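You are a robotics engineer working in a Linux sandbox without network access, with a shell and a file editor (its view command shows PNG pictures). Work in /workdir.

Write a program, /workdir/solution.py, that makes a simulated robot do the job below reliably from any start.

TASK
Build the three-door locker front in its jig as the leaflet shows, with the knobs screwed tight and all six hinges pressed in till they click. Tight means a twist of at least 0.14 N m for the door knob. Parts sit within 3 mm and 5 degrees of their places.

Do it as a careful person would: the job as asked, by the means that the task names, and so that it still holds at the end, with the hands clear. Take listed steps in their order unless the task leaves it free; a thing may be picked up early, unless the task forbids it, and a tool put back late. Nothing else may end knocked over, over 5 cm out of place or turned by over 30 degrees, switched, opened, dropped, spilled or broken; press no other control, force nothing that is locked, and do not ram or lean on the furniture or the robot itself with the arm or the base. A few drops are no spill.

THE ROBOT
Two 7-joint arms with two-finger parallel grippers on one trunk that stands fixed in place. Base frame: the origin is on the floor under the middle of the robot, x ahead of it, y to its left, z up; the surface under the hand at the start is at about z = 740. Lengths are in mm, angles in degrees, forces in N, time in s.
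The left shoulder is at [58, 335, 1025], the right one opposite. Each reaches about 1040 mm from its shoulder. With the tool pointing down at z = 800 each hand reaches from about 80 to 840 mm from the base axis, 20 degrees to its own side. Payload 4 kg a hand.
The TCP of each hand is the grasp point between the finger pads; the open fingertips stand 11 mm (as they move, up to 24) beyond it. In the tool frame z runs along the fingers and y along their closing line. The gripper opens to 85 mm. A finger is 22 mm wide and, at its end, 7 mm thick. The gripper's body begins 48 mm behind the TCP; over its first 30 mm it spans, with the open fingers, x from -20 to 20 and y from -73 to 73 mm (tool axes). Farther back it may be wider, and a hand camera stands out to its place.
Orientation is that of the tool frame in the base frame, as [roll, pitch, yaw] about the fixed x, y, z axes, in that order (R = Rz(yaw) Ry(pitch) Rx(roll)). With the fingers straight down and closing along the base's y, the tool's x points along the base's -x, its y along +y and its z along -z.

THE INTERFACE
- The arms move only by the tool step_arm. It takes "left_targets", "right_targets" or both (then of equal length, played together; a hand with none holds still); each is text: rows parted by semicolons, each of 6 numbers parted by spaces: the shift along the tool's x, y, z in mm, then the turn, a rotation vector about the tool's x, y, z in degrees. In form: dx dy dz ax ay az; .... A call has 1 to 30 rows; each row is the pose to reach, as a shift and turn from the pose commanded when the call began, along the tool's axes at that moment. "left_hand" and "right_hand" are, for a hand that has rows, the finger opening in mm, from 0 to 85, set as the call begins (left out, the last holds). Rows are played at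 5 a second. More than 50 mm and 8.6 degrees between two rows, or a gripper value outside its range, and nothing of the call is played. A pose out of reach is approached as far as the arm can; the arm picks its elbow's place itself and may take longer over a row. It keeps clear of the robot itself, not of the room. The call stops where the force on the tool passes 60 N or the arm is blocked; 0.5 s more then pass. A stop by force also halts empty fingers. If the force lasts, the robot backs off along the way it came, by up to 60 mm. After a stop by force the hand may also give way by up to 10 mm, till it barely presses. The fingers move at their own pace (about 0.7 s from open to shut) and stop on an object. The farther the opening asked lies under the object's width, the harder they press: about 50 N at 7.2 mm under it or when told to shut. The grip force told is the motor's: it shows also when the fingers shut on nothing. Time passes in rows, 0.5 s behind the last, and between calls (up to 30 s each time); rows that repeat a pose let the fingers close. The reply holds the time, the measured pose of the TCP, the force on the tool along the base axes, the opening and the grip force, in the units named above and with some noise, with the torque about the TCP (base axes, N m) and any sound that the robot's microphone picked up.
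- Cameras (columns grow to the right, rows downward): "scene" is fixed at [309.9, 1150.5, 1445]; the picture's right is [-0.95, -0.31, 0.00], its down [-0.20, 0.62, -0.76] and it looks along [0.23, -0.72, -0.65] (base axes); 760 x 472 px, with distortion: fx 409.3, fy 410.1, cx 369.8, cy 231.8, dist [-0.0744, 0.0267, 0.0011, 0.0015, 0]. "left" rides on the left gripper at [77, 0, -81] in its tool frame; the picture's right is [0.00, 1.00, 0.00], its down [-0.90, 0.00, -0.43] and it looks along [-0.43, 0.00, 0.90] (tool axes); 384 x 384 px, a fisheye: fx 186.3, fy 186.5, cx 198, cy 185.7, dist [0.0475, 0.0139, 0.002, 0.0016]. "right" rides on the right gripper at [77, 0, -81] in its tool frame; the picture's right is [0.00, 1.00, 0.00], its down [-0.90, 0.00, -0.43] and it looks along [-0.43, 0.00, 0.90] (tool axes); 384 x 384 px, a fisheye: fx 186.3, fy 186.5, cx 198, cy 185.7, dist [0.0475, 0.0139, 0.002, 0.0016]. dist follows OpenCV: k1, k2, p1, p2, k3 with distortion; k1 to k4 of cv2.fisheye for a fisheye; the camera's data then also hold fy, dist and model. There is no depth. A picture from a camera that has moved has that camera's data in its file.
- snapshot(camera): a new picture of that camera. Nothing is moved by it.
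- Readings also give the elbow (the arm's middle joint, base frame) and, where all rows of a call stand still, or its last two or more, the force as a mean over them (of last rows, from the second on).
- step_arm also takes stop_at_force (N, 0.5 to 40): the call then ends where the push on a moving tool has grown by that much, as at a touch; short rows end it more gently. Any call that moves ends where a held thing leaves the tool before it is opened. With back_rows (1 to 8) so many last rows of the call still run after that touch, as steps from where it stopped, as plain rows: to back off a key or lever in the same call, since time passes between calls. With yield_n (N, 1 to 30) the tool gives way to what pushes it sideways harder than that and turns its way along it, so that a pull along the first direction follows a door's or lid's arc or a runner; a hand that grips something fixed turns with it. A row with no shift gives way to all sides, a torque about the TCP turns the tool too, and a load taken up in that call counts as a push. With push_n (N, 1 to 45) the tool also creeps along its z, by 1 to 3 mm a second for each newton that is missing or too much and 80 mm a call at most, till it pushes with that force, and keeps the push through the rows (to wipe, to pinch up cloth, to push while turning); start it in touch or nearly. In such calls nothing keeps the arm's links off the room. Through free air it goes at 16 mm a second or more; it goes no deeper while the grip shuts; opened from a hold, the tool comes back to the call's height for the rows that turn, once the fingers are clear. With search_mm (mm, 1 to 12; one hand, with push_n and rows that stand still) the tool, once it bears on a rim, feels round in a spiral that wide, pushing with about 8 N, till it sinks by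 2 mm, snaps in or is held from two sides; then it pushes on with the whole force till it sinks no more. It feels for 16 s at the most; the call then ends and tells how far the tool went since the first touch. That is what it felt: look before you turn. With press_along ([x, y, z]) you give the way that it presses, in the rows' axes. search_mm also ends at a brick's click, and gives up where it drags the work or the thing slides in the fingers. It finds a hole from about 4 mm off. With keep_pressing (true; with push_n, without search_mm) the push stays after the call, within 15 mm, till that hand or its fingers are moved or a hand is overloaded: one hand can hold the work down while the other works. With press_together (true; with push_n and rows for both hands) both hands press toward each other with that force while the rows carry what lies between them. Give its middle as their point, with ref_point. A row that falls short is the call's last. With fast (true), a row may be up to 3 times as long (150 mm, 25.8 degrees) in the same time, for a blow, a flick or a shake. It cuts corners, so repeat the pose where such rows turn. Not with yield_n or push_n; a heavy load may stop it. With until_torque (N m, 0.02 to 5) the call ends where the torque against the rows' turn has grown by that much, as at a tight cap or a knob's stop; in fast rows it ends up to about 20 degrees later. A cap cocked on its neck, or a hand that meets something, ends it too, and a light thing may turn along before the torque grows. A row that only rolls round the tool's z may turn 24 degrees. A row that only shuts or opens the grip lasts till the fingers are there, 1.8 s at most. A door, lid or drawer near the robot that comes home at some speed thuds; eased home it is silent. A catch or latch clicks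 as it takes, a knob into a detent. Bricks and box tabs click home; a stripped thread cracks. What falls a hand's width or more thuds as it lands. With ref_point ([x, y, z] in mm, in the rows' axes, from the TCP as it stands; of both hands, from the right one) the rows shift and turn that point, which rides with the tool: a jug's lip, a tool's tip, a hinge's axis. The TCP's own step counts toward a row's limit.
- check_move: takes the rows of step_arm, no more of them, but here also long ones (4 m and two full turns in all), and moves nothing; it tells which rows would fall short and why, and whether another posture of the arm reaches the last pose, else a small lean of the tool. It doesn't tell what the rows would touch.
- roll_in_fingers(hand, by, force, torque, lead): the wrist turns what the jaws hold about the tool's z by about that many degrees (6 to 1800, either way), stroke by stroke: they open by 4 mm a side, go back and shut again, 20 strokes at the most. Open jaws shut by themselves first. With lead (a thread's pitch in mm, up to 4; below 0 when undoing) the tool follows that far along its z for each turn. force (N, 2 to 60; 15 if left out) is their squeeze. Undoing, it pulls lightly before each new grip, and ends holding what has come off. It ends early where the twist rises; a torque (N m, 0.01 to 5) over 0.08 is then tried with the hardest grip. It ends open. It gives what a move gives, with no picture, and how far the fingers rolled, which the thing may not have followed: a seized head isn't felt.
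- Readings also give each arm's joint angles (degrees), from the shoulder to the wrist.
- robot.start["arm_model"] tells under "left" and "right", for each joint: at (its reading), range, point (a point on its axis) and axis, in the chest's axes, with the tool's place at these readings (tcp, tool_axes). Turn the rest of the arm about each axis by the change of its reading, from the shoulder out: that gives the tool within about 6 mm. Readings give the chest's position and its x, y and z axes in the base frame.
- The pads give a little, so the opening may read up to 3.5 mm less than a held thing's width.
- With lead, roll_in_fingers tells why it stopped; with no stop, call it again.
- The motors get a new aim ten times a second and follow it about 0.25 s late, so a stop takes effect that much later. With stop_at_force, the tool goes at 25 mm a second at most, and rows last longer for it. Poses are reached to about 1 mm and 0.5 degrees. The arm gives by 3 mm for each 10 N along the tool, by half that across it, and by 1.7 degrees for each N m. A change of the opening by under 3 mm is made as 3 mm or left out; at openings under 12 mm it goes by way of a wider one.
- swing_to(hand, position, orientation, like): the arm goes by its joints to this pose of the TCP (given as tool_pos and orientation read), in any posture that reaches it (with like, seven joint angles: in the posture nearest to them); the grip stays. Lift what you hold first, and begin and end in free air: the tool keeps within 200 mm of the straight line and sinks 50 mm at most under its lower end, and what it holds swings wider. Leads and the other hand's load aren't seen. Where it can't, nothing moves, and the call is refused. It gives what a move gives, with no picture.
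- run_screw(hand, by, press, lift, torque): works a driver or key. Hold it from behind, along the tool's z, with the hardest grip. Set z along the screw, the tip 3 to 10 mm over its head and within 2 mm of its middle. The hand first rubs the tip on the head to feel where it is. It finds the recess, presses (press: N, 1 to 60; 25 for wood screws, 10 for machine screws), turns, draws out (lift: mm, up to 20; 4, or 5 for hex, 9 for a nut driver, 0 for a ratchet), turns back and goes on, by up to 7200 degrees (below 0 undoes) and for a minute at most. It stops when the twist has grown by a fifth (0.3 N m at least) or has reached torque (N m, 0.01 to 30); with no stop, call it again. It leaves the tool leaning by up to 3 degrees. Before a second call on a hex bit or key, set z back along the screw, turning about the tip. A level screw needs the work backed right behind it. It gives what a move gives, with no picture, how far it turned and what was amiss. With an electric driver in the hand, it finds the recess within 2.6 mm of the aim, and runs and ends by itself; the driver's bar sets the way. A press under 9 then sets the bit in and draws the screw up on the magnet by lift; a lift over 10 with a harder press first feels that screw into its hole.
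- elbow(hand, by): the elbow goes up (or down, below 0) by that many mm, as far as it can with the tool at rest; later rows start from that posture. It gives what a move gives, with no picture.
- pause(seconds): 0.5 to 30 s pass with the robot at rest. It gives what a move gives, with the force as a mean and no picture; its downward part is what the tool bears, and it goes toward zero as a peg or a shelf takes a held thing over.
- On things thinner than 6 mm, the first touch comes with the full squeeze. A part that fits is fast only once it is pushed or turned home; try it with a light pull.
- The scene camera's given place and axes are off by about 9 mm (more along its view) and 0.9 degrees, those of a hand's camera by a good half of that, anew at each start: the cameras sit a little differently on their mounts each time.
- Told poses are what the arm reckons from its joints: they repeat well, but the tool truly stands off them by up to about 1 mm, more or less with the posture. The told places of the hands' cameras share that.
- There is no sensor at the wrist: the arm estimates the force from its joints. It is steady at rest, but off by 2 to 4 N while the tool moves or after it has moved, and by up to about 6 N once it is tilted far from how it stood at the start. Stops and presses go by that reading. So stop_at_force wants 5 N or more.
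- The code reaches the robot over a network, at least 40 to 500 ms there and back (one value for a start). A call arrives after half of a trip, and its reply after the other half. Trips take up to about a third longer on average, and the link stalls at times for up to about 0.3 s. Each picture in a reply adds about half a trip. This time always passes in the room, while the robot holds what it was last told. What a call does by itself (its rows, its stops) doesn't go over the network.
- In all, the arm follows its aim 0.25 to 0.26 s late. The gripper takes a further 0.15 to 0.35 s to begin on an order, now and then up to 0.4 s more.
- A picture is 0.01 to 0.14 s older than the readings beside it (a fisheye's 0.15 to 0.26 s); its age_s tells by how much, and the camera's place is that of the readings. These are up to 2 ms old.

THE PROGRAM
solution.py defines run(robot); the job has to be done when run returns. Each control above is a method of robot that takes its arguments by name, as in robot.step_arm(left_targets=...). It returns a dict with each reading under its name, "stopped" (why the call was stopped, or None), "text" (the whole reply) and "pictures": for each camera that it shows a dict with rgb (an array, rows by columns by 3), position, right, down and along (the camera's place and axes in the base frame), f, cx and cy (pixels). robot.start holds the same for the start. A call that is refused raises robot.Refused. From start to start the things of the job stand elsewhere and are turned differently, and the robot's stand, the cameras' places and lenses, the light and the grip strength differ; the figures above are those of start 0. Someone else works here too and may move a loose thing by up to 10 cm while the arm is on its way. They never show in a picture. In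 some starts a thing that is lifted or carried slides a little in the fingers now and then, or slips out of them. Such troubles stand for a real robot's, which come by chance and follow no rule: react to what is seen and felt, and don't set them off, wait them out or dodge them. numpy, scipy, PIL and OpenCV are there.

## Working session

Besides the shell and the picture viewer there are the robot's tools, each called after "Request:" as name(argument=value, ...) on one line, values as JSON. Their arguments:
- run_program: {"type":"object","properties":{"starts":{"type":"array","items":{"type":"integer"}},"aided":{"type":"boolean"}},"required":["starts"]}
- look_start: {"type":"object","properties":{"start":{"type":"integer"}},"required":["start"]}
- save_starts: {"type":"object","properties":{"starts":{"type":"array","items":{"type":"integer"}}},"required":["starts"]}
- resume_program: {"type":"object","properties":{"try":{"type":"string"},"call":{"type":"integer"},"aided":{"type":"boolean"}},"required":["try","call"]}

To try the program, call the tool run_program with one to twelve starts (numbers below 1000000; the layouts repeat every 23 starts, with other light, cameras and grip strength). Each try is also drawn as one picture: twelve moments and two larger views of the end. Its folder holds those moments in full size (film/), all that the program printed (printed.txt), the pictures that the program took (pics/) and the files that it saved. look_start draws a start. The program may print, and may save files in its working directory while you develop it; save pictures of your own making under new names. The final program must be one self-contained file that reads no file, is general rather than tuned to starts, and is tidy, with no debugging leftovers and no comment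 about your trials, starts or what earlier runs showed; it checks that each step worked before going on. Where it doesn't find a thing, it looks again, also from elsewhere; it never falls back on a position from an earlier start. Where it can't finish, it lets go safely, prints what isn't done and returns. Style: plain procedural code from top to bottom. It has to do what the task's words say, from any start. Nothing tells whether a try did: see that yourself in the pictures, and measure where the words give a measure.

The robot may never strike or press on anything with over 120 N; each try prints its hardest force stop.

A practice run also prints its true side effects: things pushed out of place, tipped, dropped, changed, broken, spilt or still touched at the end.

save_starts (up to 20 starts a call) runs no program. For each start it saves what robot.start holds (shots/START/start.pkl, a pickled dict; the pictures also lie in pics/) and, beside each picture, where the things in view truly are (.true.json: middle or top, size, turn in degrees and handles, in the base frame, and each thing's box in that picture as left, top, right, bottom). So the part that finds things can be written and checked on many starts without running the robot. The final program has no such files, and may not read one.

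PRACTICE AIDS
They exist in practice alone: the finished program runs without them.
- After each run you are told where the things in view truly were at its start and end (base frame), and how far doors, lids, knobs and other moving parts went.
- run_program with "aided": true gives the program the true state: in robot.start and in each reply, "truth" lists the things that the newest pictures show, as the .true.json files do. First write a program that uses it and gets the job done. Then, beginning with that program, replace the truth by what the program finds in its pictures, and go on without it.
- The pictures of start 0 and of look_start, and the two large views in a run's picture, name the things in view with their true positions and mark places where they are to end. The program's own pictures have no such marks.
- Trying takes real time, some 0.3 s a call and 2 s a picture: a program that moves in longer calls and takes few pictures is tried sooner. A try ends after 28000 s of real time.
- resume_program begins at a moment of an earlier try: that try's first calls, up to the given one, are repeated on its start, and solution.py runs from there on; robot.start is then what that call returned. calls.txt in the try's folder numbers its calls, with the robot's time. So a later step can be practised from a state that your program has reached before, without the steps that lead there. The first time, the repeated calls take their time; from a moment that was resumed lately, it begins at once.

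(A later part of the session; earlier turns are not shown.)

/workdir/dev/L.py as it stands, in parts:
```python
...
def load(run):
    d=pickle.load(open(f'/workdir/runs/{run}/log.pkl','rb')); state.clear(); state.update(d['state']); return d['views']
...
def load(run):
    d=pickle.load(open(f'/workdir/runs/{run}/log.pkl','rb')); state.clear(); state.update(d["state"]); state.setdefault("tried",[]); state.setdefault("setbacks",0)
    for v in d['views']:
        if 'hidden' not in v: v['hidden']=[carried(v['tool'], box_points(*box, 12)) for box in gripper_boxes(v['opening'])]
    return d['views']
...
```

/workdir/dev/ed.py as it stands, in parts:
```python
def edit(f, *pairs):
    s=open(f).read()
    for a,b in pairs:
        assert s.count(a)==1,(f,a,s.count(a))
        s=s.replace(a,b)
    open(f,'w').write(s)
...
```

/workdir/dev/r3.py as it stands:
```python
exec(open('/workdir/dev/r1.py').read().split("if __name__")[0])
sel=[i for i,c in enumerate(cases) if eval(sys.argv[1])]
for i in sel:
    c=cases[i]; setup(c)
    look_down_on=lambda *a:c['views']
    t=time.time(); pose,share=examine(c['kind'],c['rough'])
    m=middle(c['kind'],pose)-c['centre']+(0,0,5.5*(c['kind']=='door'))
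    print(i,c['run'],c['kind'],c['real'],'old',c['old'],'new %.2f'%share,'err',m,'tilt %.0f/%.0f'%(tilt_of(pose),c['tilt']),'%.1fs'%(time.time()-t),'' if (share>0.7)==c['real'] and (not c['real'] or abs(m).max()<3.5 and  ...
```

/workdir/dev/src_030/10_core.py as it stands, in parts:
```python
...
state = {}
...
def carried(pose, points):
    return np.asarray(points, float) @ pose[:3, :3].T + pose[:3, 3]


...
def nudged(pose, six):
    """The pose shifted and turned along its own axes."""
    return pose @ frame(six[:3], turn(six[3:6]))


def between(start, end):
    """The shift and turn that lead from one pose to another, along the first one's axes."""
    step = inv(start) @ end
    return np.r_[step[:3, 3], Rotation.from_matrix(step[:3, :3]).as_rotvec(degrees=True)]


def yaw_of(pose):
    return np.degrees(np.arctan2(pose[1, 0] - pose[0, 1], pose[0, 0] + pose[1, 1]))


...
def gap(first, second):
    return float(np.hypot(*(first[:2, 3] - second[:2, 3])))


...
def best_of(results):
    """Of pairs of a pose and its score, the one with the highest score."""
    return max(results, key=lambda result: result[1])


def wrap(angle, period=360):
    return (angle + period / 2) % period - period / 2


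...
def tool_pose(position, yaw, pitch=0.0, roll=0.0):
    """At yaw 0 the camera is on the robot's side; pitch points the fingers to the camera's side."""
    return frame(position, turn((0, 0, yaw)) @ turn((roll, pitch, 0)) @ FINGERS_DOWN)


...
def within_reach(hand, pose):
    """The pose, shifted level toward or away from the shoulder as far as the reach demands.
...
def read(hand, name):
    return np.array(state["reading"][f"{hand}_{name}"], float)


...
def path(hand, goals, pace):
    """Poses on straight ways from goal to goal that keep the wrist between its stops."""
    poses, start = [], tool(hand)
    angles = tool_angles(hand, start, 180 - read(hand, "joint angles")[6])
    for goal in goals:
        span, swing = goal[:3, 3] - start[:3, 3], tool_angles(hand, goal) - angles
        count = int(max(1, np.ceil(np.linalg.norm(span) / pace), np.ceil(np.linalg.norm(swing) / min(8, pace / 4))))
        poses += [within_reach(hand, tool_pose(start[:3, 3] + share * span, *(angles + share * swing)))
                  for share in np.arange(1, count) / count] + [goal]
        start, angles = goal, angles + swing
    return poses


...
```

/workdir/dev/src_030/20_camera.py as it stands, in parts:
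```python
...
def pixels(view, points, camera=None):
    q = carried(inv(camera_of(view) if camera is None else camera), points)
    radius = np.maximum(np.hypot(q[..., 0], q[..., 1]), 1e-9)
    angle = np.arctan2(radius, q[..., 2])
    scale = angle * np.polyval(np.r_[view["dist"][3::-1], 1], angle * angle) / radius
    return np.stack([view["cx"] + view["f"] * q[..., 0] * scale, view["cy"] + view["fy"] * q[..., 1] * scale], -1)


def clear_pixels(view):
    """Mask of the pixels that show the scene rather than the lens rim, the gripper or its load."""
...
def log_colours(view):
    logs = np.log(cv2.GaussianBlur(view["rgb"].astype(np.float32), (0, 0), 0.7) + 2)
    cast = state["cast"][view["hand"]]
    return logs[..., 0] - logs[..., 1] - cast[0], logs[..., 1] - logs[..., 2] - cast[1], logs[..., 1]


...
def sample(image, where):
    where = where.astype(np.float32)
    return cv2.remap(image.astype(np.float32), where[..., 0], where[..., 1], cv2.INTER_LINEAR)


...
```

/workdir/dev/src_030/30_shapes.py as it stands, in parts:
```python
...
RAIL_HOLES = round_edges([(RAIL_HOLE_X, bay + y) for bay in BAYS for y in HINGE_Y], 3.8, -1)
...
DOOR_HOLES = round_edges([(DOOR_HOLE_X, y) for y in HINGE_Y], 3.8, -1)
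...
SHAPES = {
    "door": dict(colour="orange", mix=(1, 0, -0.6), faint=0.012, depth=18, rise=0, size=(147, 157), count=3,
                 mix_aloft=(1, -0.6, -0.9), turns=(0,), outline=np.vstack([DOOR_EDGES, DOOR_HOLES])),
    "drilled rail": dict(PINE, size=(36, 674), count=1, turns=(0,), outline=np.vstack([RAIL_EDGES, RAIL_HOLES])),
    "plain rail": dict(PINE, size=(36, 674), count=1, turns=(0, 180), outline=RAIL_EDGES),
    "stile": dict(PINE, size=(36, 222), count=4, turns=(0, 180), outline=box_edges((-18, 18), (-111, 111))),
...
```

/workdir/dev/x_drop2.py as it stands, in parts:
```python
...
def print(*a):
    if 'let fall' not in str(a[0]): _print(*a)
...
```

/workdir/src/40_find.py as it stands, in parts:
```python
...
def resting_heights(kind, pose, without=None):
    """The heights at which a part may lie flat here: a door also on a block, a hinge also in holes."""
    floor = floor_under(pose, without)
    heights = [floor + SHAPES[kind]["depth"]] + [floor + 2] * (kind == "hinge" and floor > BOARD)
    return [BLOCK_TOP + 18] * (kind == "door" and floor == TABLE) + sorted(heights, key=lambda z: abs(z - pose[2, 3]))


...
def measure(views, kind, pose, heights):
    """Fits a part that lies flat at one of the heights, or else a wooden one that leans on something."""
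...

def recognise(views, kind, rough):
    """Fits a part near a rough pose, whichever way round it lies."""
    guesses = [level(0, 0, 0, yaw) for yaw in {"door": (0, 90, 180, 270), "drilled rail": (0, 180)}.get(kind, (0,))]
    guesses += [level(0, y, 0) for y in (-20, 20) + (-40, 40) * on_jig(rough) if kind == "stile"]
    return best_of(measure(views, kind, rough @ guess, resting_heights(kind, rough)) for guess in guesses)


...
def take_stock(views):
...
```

```bash
cd /workdir/src; cat > /tmp/e.py <<'EOF'
exec(open('/workdir/dev/ed.py').read())
edit('40_find.py',
('''def recognise(views, kind, rough):
''','''def lacks_holes(views, kind, pose):
    """Whether the views show plain wood where a part at this pose would have its holes."""
    rims = {"door": DOOR_HOLES, "drilled rail": RAIL_HOLES}.get(kind)
    darkness = []
    for view in views if rims is not None else ():
        where = pixels(view, carried(pose, [rims[:, :3] + outward * rims[:, 3:6] for outward in (3, -3.8)]))
        around, middle = sample(log_colours(view)[2], where)
        darkness += list((around - middle)[sample(clear_pixels(view), where).min(0) > 0.99])
    return len(darkness) > 3 and np.median(darkness) < 0.17


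def recognise(views, kind, rough):
'''),
('''    return best_of(measure(views, kind, rough @ guess, resting_heights(kind, rough)) for guess in guesses)
''','''    fits = [measure(views, kind, rough @ guess, resting_heights(kind, rough)) for guess in guesses]
    return best_of((pose, share * (0.7 if lacks_holes(views, kind, pose) else 1)) for pose, share in fits)
'''))
edit('10_core.py',
('''        poses += [within_reach(hand, tool_pose(start[:3, 3] + share * span, *(angles + share * swing)))
                  for share in np.arange(1, count) / count] + [goal]
''','''        way = [within_reach(hand, tool_pose(start[:3, 3] + share * span, *(angles + share * swing)))
               for share in np.arange(1, count) / count] + [goal]
        for before, pose in zip([start] + way, way):
            if np.linalg.norm((pose - before)[:3, 3]) > 46:         # keeping within reach may lengthen a step
                poses.append(nudged(before, between(before, pose) / 2))
            poses.append(pose)
'''))
EOF
python3 /tmp/e.py; cd ..; cat dev/chkfind.py; (python3 dev/r3.py "c['kind'] in ('door','drilled rail') and i%2==0" > /tmp/a.txt 2>&1 &  python3 dev/r3.py "c['kind'] in ('door','drilled rail') and i%2==1" > /tmp/b.txt 2>&1; wait); sort -n /tmp/a.txt /tmp/b.txt | awk '{print $0}' | cut -c1-110
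```

```text
exec(open('/workdir/dev/L.py').read())
import time
N={'door':'locker door','hinge':'knock-in hinge','knob':'door knob'}
for run in sys.argv[1:]:
    s=int(run.split('start')[1])
    V=load(run); sv=V[:20]; J=jig_of(s)
    state.update(jig=J,parts=[]); t0=time.time()
    state['cast']={h:np.zeros(2) for h in HANDS}
    for h in HANDS: balance_white([v for v in sv if v['hand']==h][:2])
    take_stock(sv)
    T=truth(s); out=[]
    for k in SHAPES:
        P=[p for p in state['parts'] if p['kind']==k]
        if len(P)<SHAPES[k]['count']: out.append(f'MISSING {k}')
        for t in T:
            if t['name']==N.get(k,k) and P:
                p=min(P,key=lambda p:np.hypot(*(p['pose'][:2,3]-t['centre'][:2])))['pose']; d=np.hypot(*(p[:2,3]-t['centre'][:2]))
                dy=wrap(yaw_of(p)-t['yaw']-90*(k!='stile'),360/len(SHAPES[k]['turns'])) if k!='knob' else 0
                if d>4.5 or abs(dy)>(3 if k=='hinge' else 1.2) or tilt_of(p)>0.1: out.append(f"{k} d{d:.1f} y{dy:.1f} t{tilt_of(p):.1f} z{p[2,3]:.0f}")
    sc={k[:4]:(sorted(v)[::-1]+[0]*9)[SHAPES[k]['count']-1:SHAPES[k]['count']+1] for k,v in state['dbg'].items()}
    print(s,between(J,state['leaflet'])[[0,1,5]].round(),sc,out,round(time.time()-t0))
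23 5 door True old 0.7 new 0.86 err [-0.02 -1.14 -0.5 ] tilt 0/0 9.0s 
24 5 door True old 0.72 new 0.88 err [-0.17 -1.21 -0.5 ] tilt 0/0 6.4s 
25 5 door True old 0.83 new 0.83 err [-0.31 -0.26 -0.66] tilt 7/7 8.7s 
26 5 door True old 0.56 new 0.85 err [-0.04 -0.32  0.5 ] tilt 0/0 7.1s 
27 5 door True old 0.56 new 0.85 err [ 0.   -0.34  0.5 ] tilt 0/0 7.0s 
28 5 door True old 0.95 new 0.95 err [ 0.3 -0.3 -0.5] tilt 0/0 3.3s 
29 5 door True old 0.61 new 0.84 err [ 0.12  0.19 -0.5 ] tilt 0/0 6.5s 
30 5 door True old 0.59 new 0.81 err [ 0.01  0.22 -0.5 ] tilt 0/0 9.1s 
39 6 door True old 0.76 new 0.90 err [0.44 0.92 0.5 ] tilt 0/0 6.8s 
40 6 door True old 0.94 new 0.94 err [-0.25  0.17 -0.5 ] tilt 0/0 7.4s 
41 6 door True old 0.91 new 0.91 err [-0.41 -0.16 -0.55] tilt 7/7 6.6s 
44 17 drilled rail True old 0.46 new 0.88 err [-0.17 -0.11  0.  ] tilt 0/0 5.7s 
45 17 drilled rail True old 0.95 new 0.95 err [-0.44  0.17  0.  ] tilt 0/0 4.5s 
79 9 drilled rail True old 0.37 new 0.89 err [-0.11 -0.04  0.  ] tilt 0/0 4.5s 
80 9 drilled rail True old 0.86 new 0.86 err [-0.14 -0.15  0.  ] tilt 0/0 5.8s 
93 9 door True old 0.76 new 0.76 err [-0.2  -0.18 -0.05] tilt 7/7 9.5s 
94 9 door True old 0.4 new 0.71 err [ 0.67 -0.27 -0.5 ] tilt 0/0 8.9s 
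95 9 door True old 0.46 new 0.74 err [ 0.86 -0.6  -0.5 ] tilt 0/0 6.4s 
96 9 door True old 0.5 new 0.87 err [-0.36 -0.3  -0.5 ] tilt 0/0 8.2s 
97 9 door True old 0.52 new 0.80 err [-0.2  -0.32 -0.5 ] tilt 0/0 7.5s 
98 9 door True old 0.92 new 0.92 err [-0.01 -0.32 -0.5 ] tilt 0/0 3.2s 
99 9 door True old 0.88 new 0.88 err [-0.55  0.14 -0.5 ] tilt 0/0 3.5s 
100 9 door True old 0.75 new 0.75 err [ 0.58 -0.69 -1.16] tilt 8/8 3.5s 
101 9 door True old 0.92 new 0.92 err [ 0.44 -0.52 -0.5 ] tilt 0/0 4.1s 
102 9 door True old 0.78 new 0.78 err [ 0.79  0.59 -1.53] tilt 6/6 3.4s 
103 9 door True old 0.87 new 0.87 err [-0.17 -0.55  0.5 ] tilt 0/0 4.0s 
104 9 door True old 0.84 new 0.84 err [-0.2   0.01 -0.5 ] tilt 0/0 3.2s 
105 9 door True old 0.84 new 0.84 err [ 0.24 -0.64 -0.5 ] tilt 0/0 3.0s 
106 9 door True old 0.89 new 0.89 err [-0.04  0.31 -0.5 ] tilt 0/0 3.4s 
107 9 door True old 0.88 new 0.88 err [-0.77 -0.27 -0.5 ] tilt 0/0 3.2s 
108 9 door True old 0.9 new 0.89 err [-0.14 -0.59 -0.5 ] tilt 0/0 3.2s 
109 9 door True old 0.94 new 0.94 err [ 0.2  -0.67 -0.5 ] tilt 0/0 3.4s 
110 9 door True old 0.89 new 0.89 err [ 0.07  0.39 -0.5 ] tilt 0/0 3.1s 
111 9 door True old 0.93 new 0.93 err [ 0.36  0.24 -0.5 ] tilt 0/0 3.0s 
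112 9 door True old 0.91 new 0.91 err [-0.34 -0.46 -0.5 ] tilt 0/0 3.1s 
113 9 door True old 0.84 new 0.84 err [ 0.26 -0.25  0.5 ] tilt 0/0 3.2s 
136 2 drilled rail True old 0.33 new 0.88 err [ 0.    0.29 -0.62] tilt 14/13 4.4s 
137 2 drilled rail True old 0.95 new 0.95 err [-0.13  0.06 -0.54] tilt 13/13 4.4s 
146 2 door True old 0.46 new 0.78 err [ 0.57  0.54 -0.5 ] tilt 0/0 7.0s 
147 2 door True old 0.41 new 0.75 err [ 0.35  0.58 -0.5 ] tilt 0/0 7.2s 
148 2 door True old 0.47 new 0.72 err [-0.52  0.6  -0.5 ] tilt 0/0 7.0s 
149 2 door True old 0.47 new 0.68 err [-0.49  0.68 -0.5 ] tilt 0/0 6.3s <<<<
150 2 door True old 0.98 new 0.98 err [ 0.53 -0.34 -0.5 ] tilt 0/0 3.1s 
151 2 door True old 0.98 new 0.98 err [ 0.29  0.23 -0.5 ] tilt 0/0 2.8s 
152 2 door True old 0.78 new 0.78 err [ 0.94  0.54 -1.86] tilt 9/8 3.3s 
153 2 door True old 0.86 new 0.86 err [ 0.71  0.07 -1.15] tilt 7/7 3.4s 
154 2 door True old 0.98 new 0.98 err [ 0.23 -0.18 -0.5 ] tilt 0/0 3.2s 
155 2 door True old 0.92 new 0.92 err [-0.69  0.19 -0.5 ] tilt 0/0 2.8s 
156 2 door True old 0.96 new 0.96 err [-0.04 -0.53 -0.5 ] tilt 0/0 3.1s 
157 2 door True old 0.91 new 0.91 err [ 0.12  0.49 -0.5 ] tilt 0/0 3.3s 
158 2 door True old 0.96 new 0.96 err [ 0.03  0.42 -0.5 ] tilt 0/0 3.3s 
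159 2 door True old 0.99 new 0.99 err [-0.19 -0.08 -0.5 ] tilt 0/0 2.8s 
160 2 door True old 0.77 new 0.77 err [ 0.92  0.27 -1.02] tilt 6/6 3.3s 
161 2 door True old 0.94 new 0.94 err [-0.25  0.6  -0.5 ] tilt 0/0 3.2s 
162 2 door True old 0.79 new 0.79 err [ 1.2   0.13 -1.33] tilt 10/10 3.4s 
163 2 door True old 0.81 new 0.82 err [ 0.87  0.35 -0.87] tilt 10/10 3.5s 
164 2 door True old 0.83 new 0.82 err [ 0.42 -0.28 -1.79] tilt 8/8 3.2s 
165 2 door True old 0.83 new 0.83 err [ 1.16 -0.42 -1.09] tilt 8/8 3.4s 
166 2 door True old 0.76 new 0.76 err [ 0.99  0.57 -0.41] tilt 9/8 3.3s 
```

```bash
cd /workdir; ls runs/*/log.pkl | wc -l; cat > dev/r6.py <<'EOF'
exec(open('/workdir/dev/L.py').read())
import time
note=lambda *a:None
logs=sorted(glob.glob('runs/02[3-9]_start*/log.pkl')+glob.glob('runs/03[0-2]_start*/log.pkl'))
for f in logs[int(sys.argv[1])::2]:
    try: d=pickle.load(open(f,'rb')); old=pickle.loads(d['marks']['known'])
    except Exception as e: continue
    views=[v for v in d['views'][:24] if any(s in ('survey','calibrate') for s in v['stack'])]
    if 'hidden' not in views[0]: continue
    del d
    state.clear(); state.update(old,parts=[],fixtures=[]); t=time.time()
    take_stock(views); out=[]
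    for p in old['parts']:
        P=[q for q in state['parts'] if q['kind']==p['kind'] and gap(q['pose'],p['pose'])<4]
        if not P: out.append('missing '+p['kind'])
        elif p['kind']!='knob' and abs(wrap(yaw_of(P[0]['pose'])-yaw_of(p['pose']),360/len(SHAPES[p['kind']]['turns'])))>2: out.append('turned '+p['kind'])
    print(f[5:-8],len(views),len(old['parts']),len(state['parts']),out,round(time.time()-t),flush=True)
EOF
(timeout 550 python3 dev/r6.py 0 > /tmp/a.txt 2>&1 &  timeout 550 python3 dev/r6.py 1 > /tmp/b.txt 2>&1; wait); sort /tmp/a.txt /tmp/b.txt
```

```text
53
030_start470 20 18 18 [] 14
030_start471 20 18 17 ['missing door'] 15
030_start472 20 18 18 [] 13
030_start473 20 18 18 [] 13
030_start474 20 18 18 [] 12
030_start475 20 18 18 [] 12
030_start476 18 17 16 ['missing hinge'] 13
030_start477 20 18 17 ['missing hinge'] 13
030_start478 20 18 18 [] 16
030_start479 20 18 18 [] 16
031_start0 20 18 18 [] 15
031_start12 20 18 17 ['missing knob'] 14
031_start17 20 18 18 [] 12
031_start2 20 18 18 [] 13
031_start21 20 18 18 [] 14
031_start5 20 18 18 [] 16
031_start6 19 18 18 [] 13
031_start9 20 18 17 ['missing hinge'] 14
032_start12 20 18 16 ['missing knob', 'missing knob'] 14
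032_start17 20 18 18 [] 13
032_start2 20 18 18 [] 13
032_start5 20 18 18 [] 14
032_start9 20 18 18 [] 14
```

```bash
cd /workdir; for r in 030_start471 030_start476 030_start477 031_start12 031_start9 032_start12; do echo == $r; sed -n '1,/ step /p' runs/$r/notes.txt | grep -E "found door|examined|found knob|SETBACK" | cut -c1-120; done; grep -E "examined door|step door" runs/030_start476/notes.txt
```

```text
== 030_start471
[46 t74 v19] found door [429.99 737.65 780.  ] 2.19 0.00 0.97
[46 t74 v19] found door [ 590.1  -218.21  780.  ] 1.94 0.00 0.96
[46 t74 v19] found door [739.79 694.01 780.  ] -108.63 0.00 0.70
[46 t74 v19] found knob [ 721.52 -135.18  760.  ] 0.00 0.00 0.94
[46 t74 v19] found knob [ 776.32 -184.8   760.  ] -90.00 0.00 0.93
[46 t74 v19] found knob [ 732.05 -269.49  760.  ] -90.00 0.00 0.92
[52 t112 v22] examined door [742. 693.] [743.65 694.92 767.99] 6.74 0.88
== 030_start476
[42 t84 v17] found door [ 590.07 -267.98  780.  ] 1.97 0.00 0.97
[42 t84 v17] found door [619.88 688.08 780.  ] -3.04 0.00 0.96
[42 t84 v17] found knob [ 717.7  -258.71  760.  ] -90.00 0.00 0.91
[42 t84 v17] found knob [ 713.41 -168.55  760.  ] -90.00 0.00 0.82
[42 t84 v17] found knob [ 710.61 -338.04  760.  ] -90.00 0.00 0.79
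[48 t124 v20] examined hinge [463. 252.] [470.   235.5  755.99] 88.00 0.21
[54 t136 v23] examined hinge [466. 192.] [471.   190.   755.99] 88.00 0.23
[61 t152 v26] examined hinge [ 376. -204.] [ 374.5 -206.   756. ] 0.00 0.83
== 030_start477
[46 t83 v19] found door [479.76 638.13 780.  ] 2.07 0.00 0.97
[46 t83 v19] found door [ 639.72 -317.86  780.  ] 1.96 0.00 0.96
[46 t83 v19] found door [669.97 638.13 780.  ] -2.85 0.00 0.94
[46 t83 v19] found knob [ 765.59 -323.88  760.  ] -90.00 0.00 0.87
[46 t83 v19] found knob [ 750.09 -245.11  760.  ] 60.00 0.00 0.84
[46 t83 v19] found knob [ 732.65 -431.31  760.  ] 0.00 0.00 0.73
[52 t123 v22] examined hinge [517. 153.] [521.5  141.5  755.99] 88.00 0.29
[58 t134 v25] examined hinge [517. 102.] [521.5  113.   755.99] 88.00 0.29
[65 t151 v28] examined hinge [ 424. -255.] [ 424.5 -256.   756. ] 0.00 0.84
== 031_start12
[46 t74 v19] found door [379.63 638.45 780.  ] 2.17 0.00 0.96
[46 t74 v19] found door [ 540.1  -318.03  780.  ] 1.84 0.00 0.96
[46 t74 v19] found door [569.3  639.09 780.  ] -2.78 0.00 0.95
[46 t74 v19] found knob [ 652.78 -292.49  760.  ] -90.00 0.00 0.92
[46 t74 v19] found knob [ 649.54 -220.01  760.  ] -90.00 0.00 0.79
[46 t74 v19] found knob [ 749.48 -393.44  760.  ] -90.00 0.00 0.62
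[53 t104 v22] examined knob [ 748. -396.] [ 749. -396.  760.] 0.00 0.82
== 031_start9
[46 t90 v19] found door [ 490.46 -218.1   780.  ] 2.00 0.00 0.94
[46 t90 v19] found door [519.2 738.  780. ] -2.87 0.00 0.89
[46 t90 v19] found door [329.54 738.45 780.  ] 2.07 0.00 0.88
[46 t90 v19] found knob [ 600.72 -313.33  760.  ] -90.00 0.00 0.90
[46 t90 v19] found knob [ 668.95 -245.62  760.  ] -90.00 0.00 0.82
[46 t90 v19] found knob [ 628.09 -152.34  760.  ] -90.00 0.00 0.77
[52 t124 v22] examined hinge [370. 399.] [370.5  400.5  755.99] 88.00 0.19
[58 t136 v25] examined hinge [367. 447.] [370.5  446.5  755.99] 88.00 0.23
[65 t152 v28] examined hinge [ 277. -156.] [ 274.5 -156.   756. ] 0.00 0.75
== 032_start12
[46 t76 v19] found door [379.61 638.58 780.  ] 2.06 0.00 0.96
[46 t76 v19] found door [568.82 639.43 780.  ] -2.78 0.00 0.95
[46 t76 v19] found door [ 539.98 -317.98  780.  ] 1.90 0.00 0.89
[46 t76 v19] found knob [ 652.96 -292.34  760.  ] -90.00 0.00 0.85
[46 t76 v19] found knob [ 749.38 -396.79  760.  ] -90.00 0.00 0.71
[46 t76 v19] found knob [ 649.39 -217.61  760.  ] -90.00 0.00 0.67
[53 t107 v22] examined knob [ 649. -216.] [ 649. -218.  760.] 0.00 0.85
[59 t116 v25] examined knob [ 748. -396.] [ 749. -396.  760.] 0.00 0.81
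[187 t414 v58] step door fit right 0 [ 590.07 -267.98] [600.24  13.5 ] 0.00
[207 t455 v63] step door fit left 0 [619.88 688.08] [600.12 405.5 ] 0.00
[250 t544 v78] examined door [435.18 688.5 ] [429.45 688.36 780.  ] 0.00 0.96
[250 t544 v78] step door fit left 0 [429.45 688.36] [600.18 209.5 ] 0.00
```

```bash
cd /workdir; python3 dev/final.py /workdir/solution.py; python3 dev/unused.py solution.py; grep -nE "note\(|rep\(|mark\(|dbg|traceback|pickle|open\(|print\(" solution.py; cat src/45_tumbled.py; cat dev/final.py; python3 -m pyflakes solution.py 2>&1 | head
```

```text
1775 lines; longest 120
unused global run
undefined set()
1484:            print(f"Setback: {trouble}.")
1708:    print(f"Setback: {trouble}.")
1766:        print("The locker front is built.")
1768:        print(f"Stopped: {trouble}. Not done: {', '.join(kind + 's' for kind in to_do)}.")
1774:        print(f"The hands are not parked: {trouble}.")


# --------------------------------------------------------------------- small parts in any pose

def body_of(kind):
    return np.vstack([points for points, _ in PIECES[kind]])


def lowest(kind, pose):
    return carried(pose, body_of(kind))[:, 2].min()


def set_on(kind, pose, floor):
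    return shifted(pose, dz=floor - lowest(kind, pose))


def likeness(views, kind, pose):
    """How well a small part at this pose matches the black in the views, from 0 to 1."""
    common, total = 0.0, 1.0
    for view in views:
        camera = camera_of(view)
        centre = pixels(view, pose[:3, 3], camera).round()
        drawn = np.zeros((303, 303), np.uint8)
        for points, black in PIECES[kind][::1 if carried(inv(pose), camera[:3, 3])[2] > 0 else -1]:
            corners = (pixels(view, carried(pose, points), camera) - centre) * 3 + 151.5
            cv2.fillConvexPoly(drawn, cv2.convexHull(corners.astype(np.int32)), 255 * black)
        drawn = cv2.resize(drawn, (101, 101), interpolation=cv2.INTER_AREA)
        seen, clear = (cv2.getRectSubPix(image, drawn.shape, centre)
                       for image in (colour_maps(view)["black"], clear_pixels(view)))
        near = (cv2.dilate(drawn, np.ones((11, 11))) > 0) & (clear > 0)
        drawn, seen = cv2.GaussianBlur(drawn, (0, 0), 0.7)[near] / 255, seen[near]
        common, total = common + np.minimum(drawn, seen).sum(), total + np.maximum(drawn, seen).sum()
    return common / total


def match(views, kind, pose, sizes, axes=range(6)):
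    """Shifts and turns a small part along the base's axes, in ever smaller steps, to fit the views."""
    best = likeness(views, kind, pose)
    for size in sizes:
        before = -1
        while best > before + 0.002:
            before = best
            for axis, sign in product(axes, (1, -1)):
                step = np.eye(6)[axis] * sign * size
                trial = frame(pose[:3, 3] + step[:3], turn(4 * step[3:]) @ pose[:3, :3])
                trial[2, 3] += max(TABLE - lowest(kind, trial), 0)
                pose, best = best_of([(pose, best), (trial, likeness(views, kind, trial))])
    return pose, best


def match_any_rest(views, kind, rough):
    """Fits a small part to views of several sides: at rest on a level face in any way, or else leaning."""
    place = match(views, kind, rough, (8, 4, 2), (0, 1, 2))[0]
    floor, results = floor_under(place), []
    for rest in RESTS[kind]:
        yaws = (0,) if kind == "knob" and rest[1] % 180 == 0 else range(0, 360, 30)
        poses = [set_on(kind, frame(place[:3, 3], turn((0, 0, yaw)) @ turn(rest)), floor) for yaw in yaws]
        if kind == "hinge" and not any(rest):
            poses += [shifted(pose, dz=-9) for pose in poses if floor > BOARD]
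        tried = sorted((match(views, kind, pose, (4,), (0, 1)) for pose in poses), key=lambda result: -result[1])
        results += [match(views, kind, pose, (2, 1, 0.5), (0, 1, 5)) for pose, _ in tried[:3]]
    results.sort(key=lambda result: -result[1])
    leaning, share = best_of(match(views, kind, pose, (2, 1, 0.5)) for pose, _ in results[:4])
    return best_of([results[0], (leaning, share - 0.06)])
"src -> tidy file"
import glob,re,sys
s=''.join(open(f).read() for f in sorted(glob.glob('/workdir/src/[0-9]*.py')))
out=[l for l in s.split('\n') if not re.match(r'\s*(note\(|mark\(|rep\(|views?(\[\d\])?\["dbg"\])',l)]
s='\n'.join(out); compile(s,'s','exec'); open(sys.argv[1],'w').write(s)
print(len(out),'lines; longest',max(map(len,out)))
python3.13: No module named pyflakes
```

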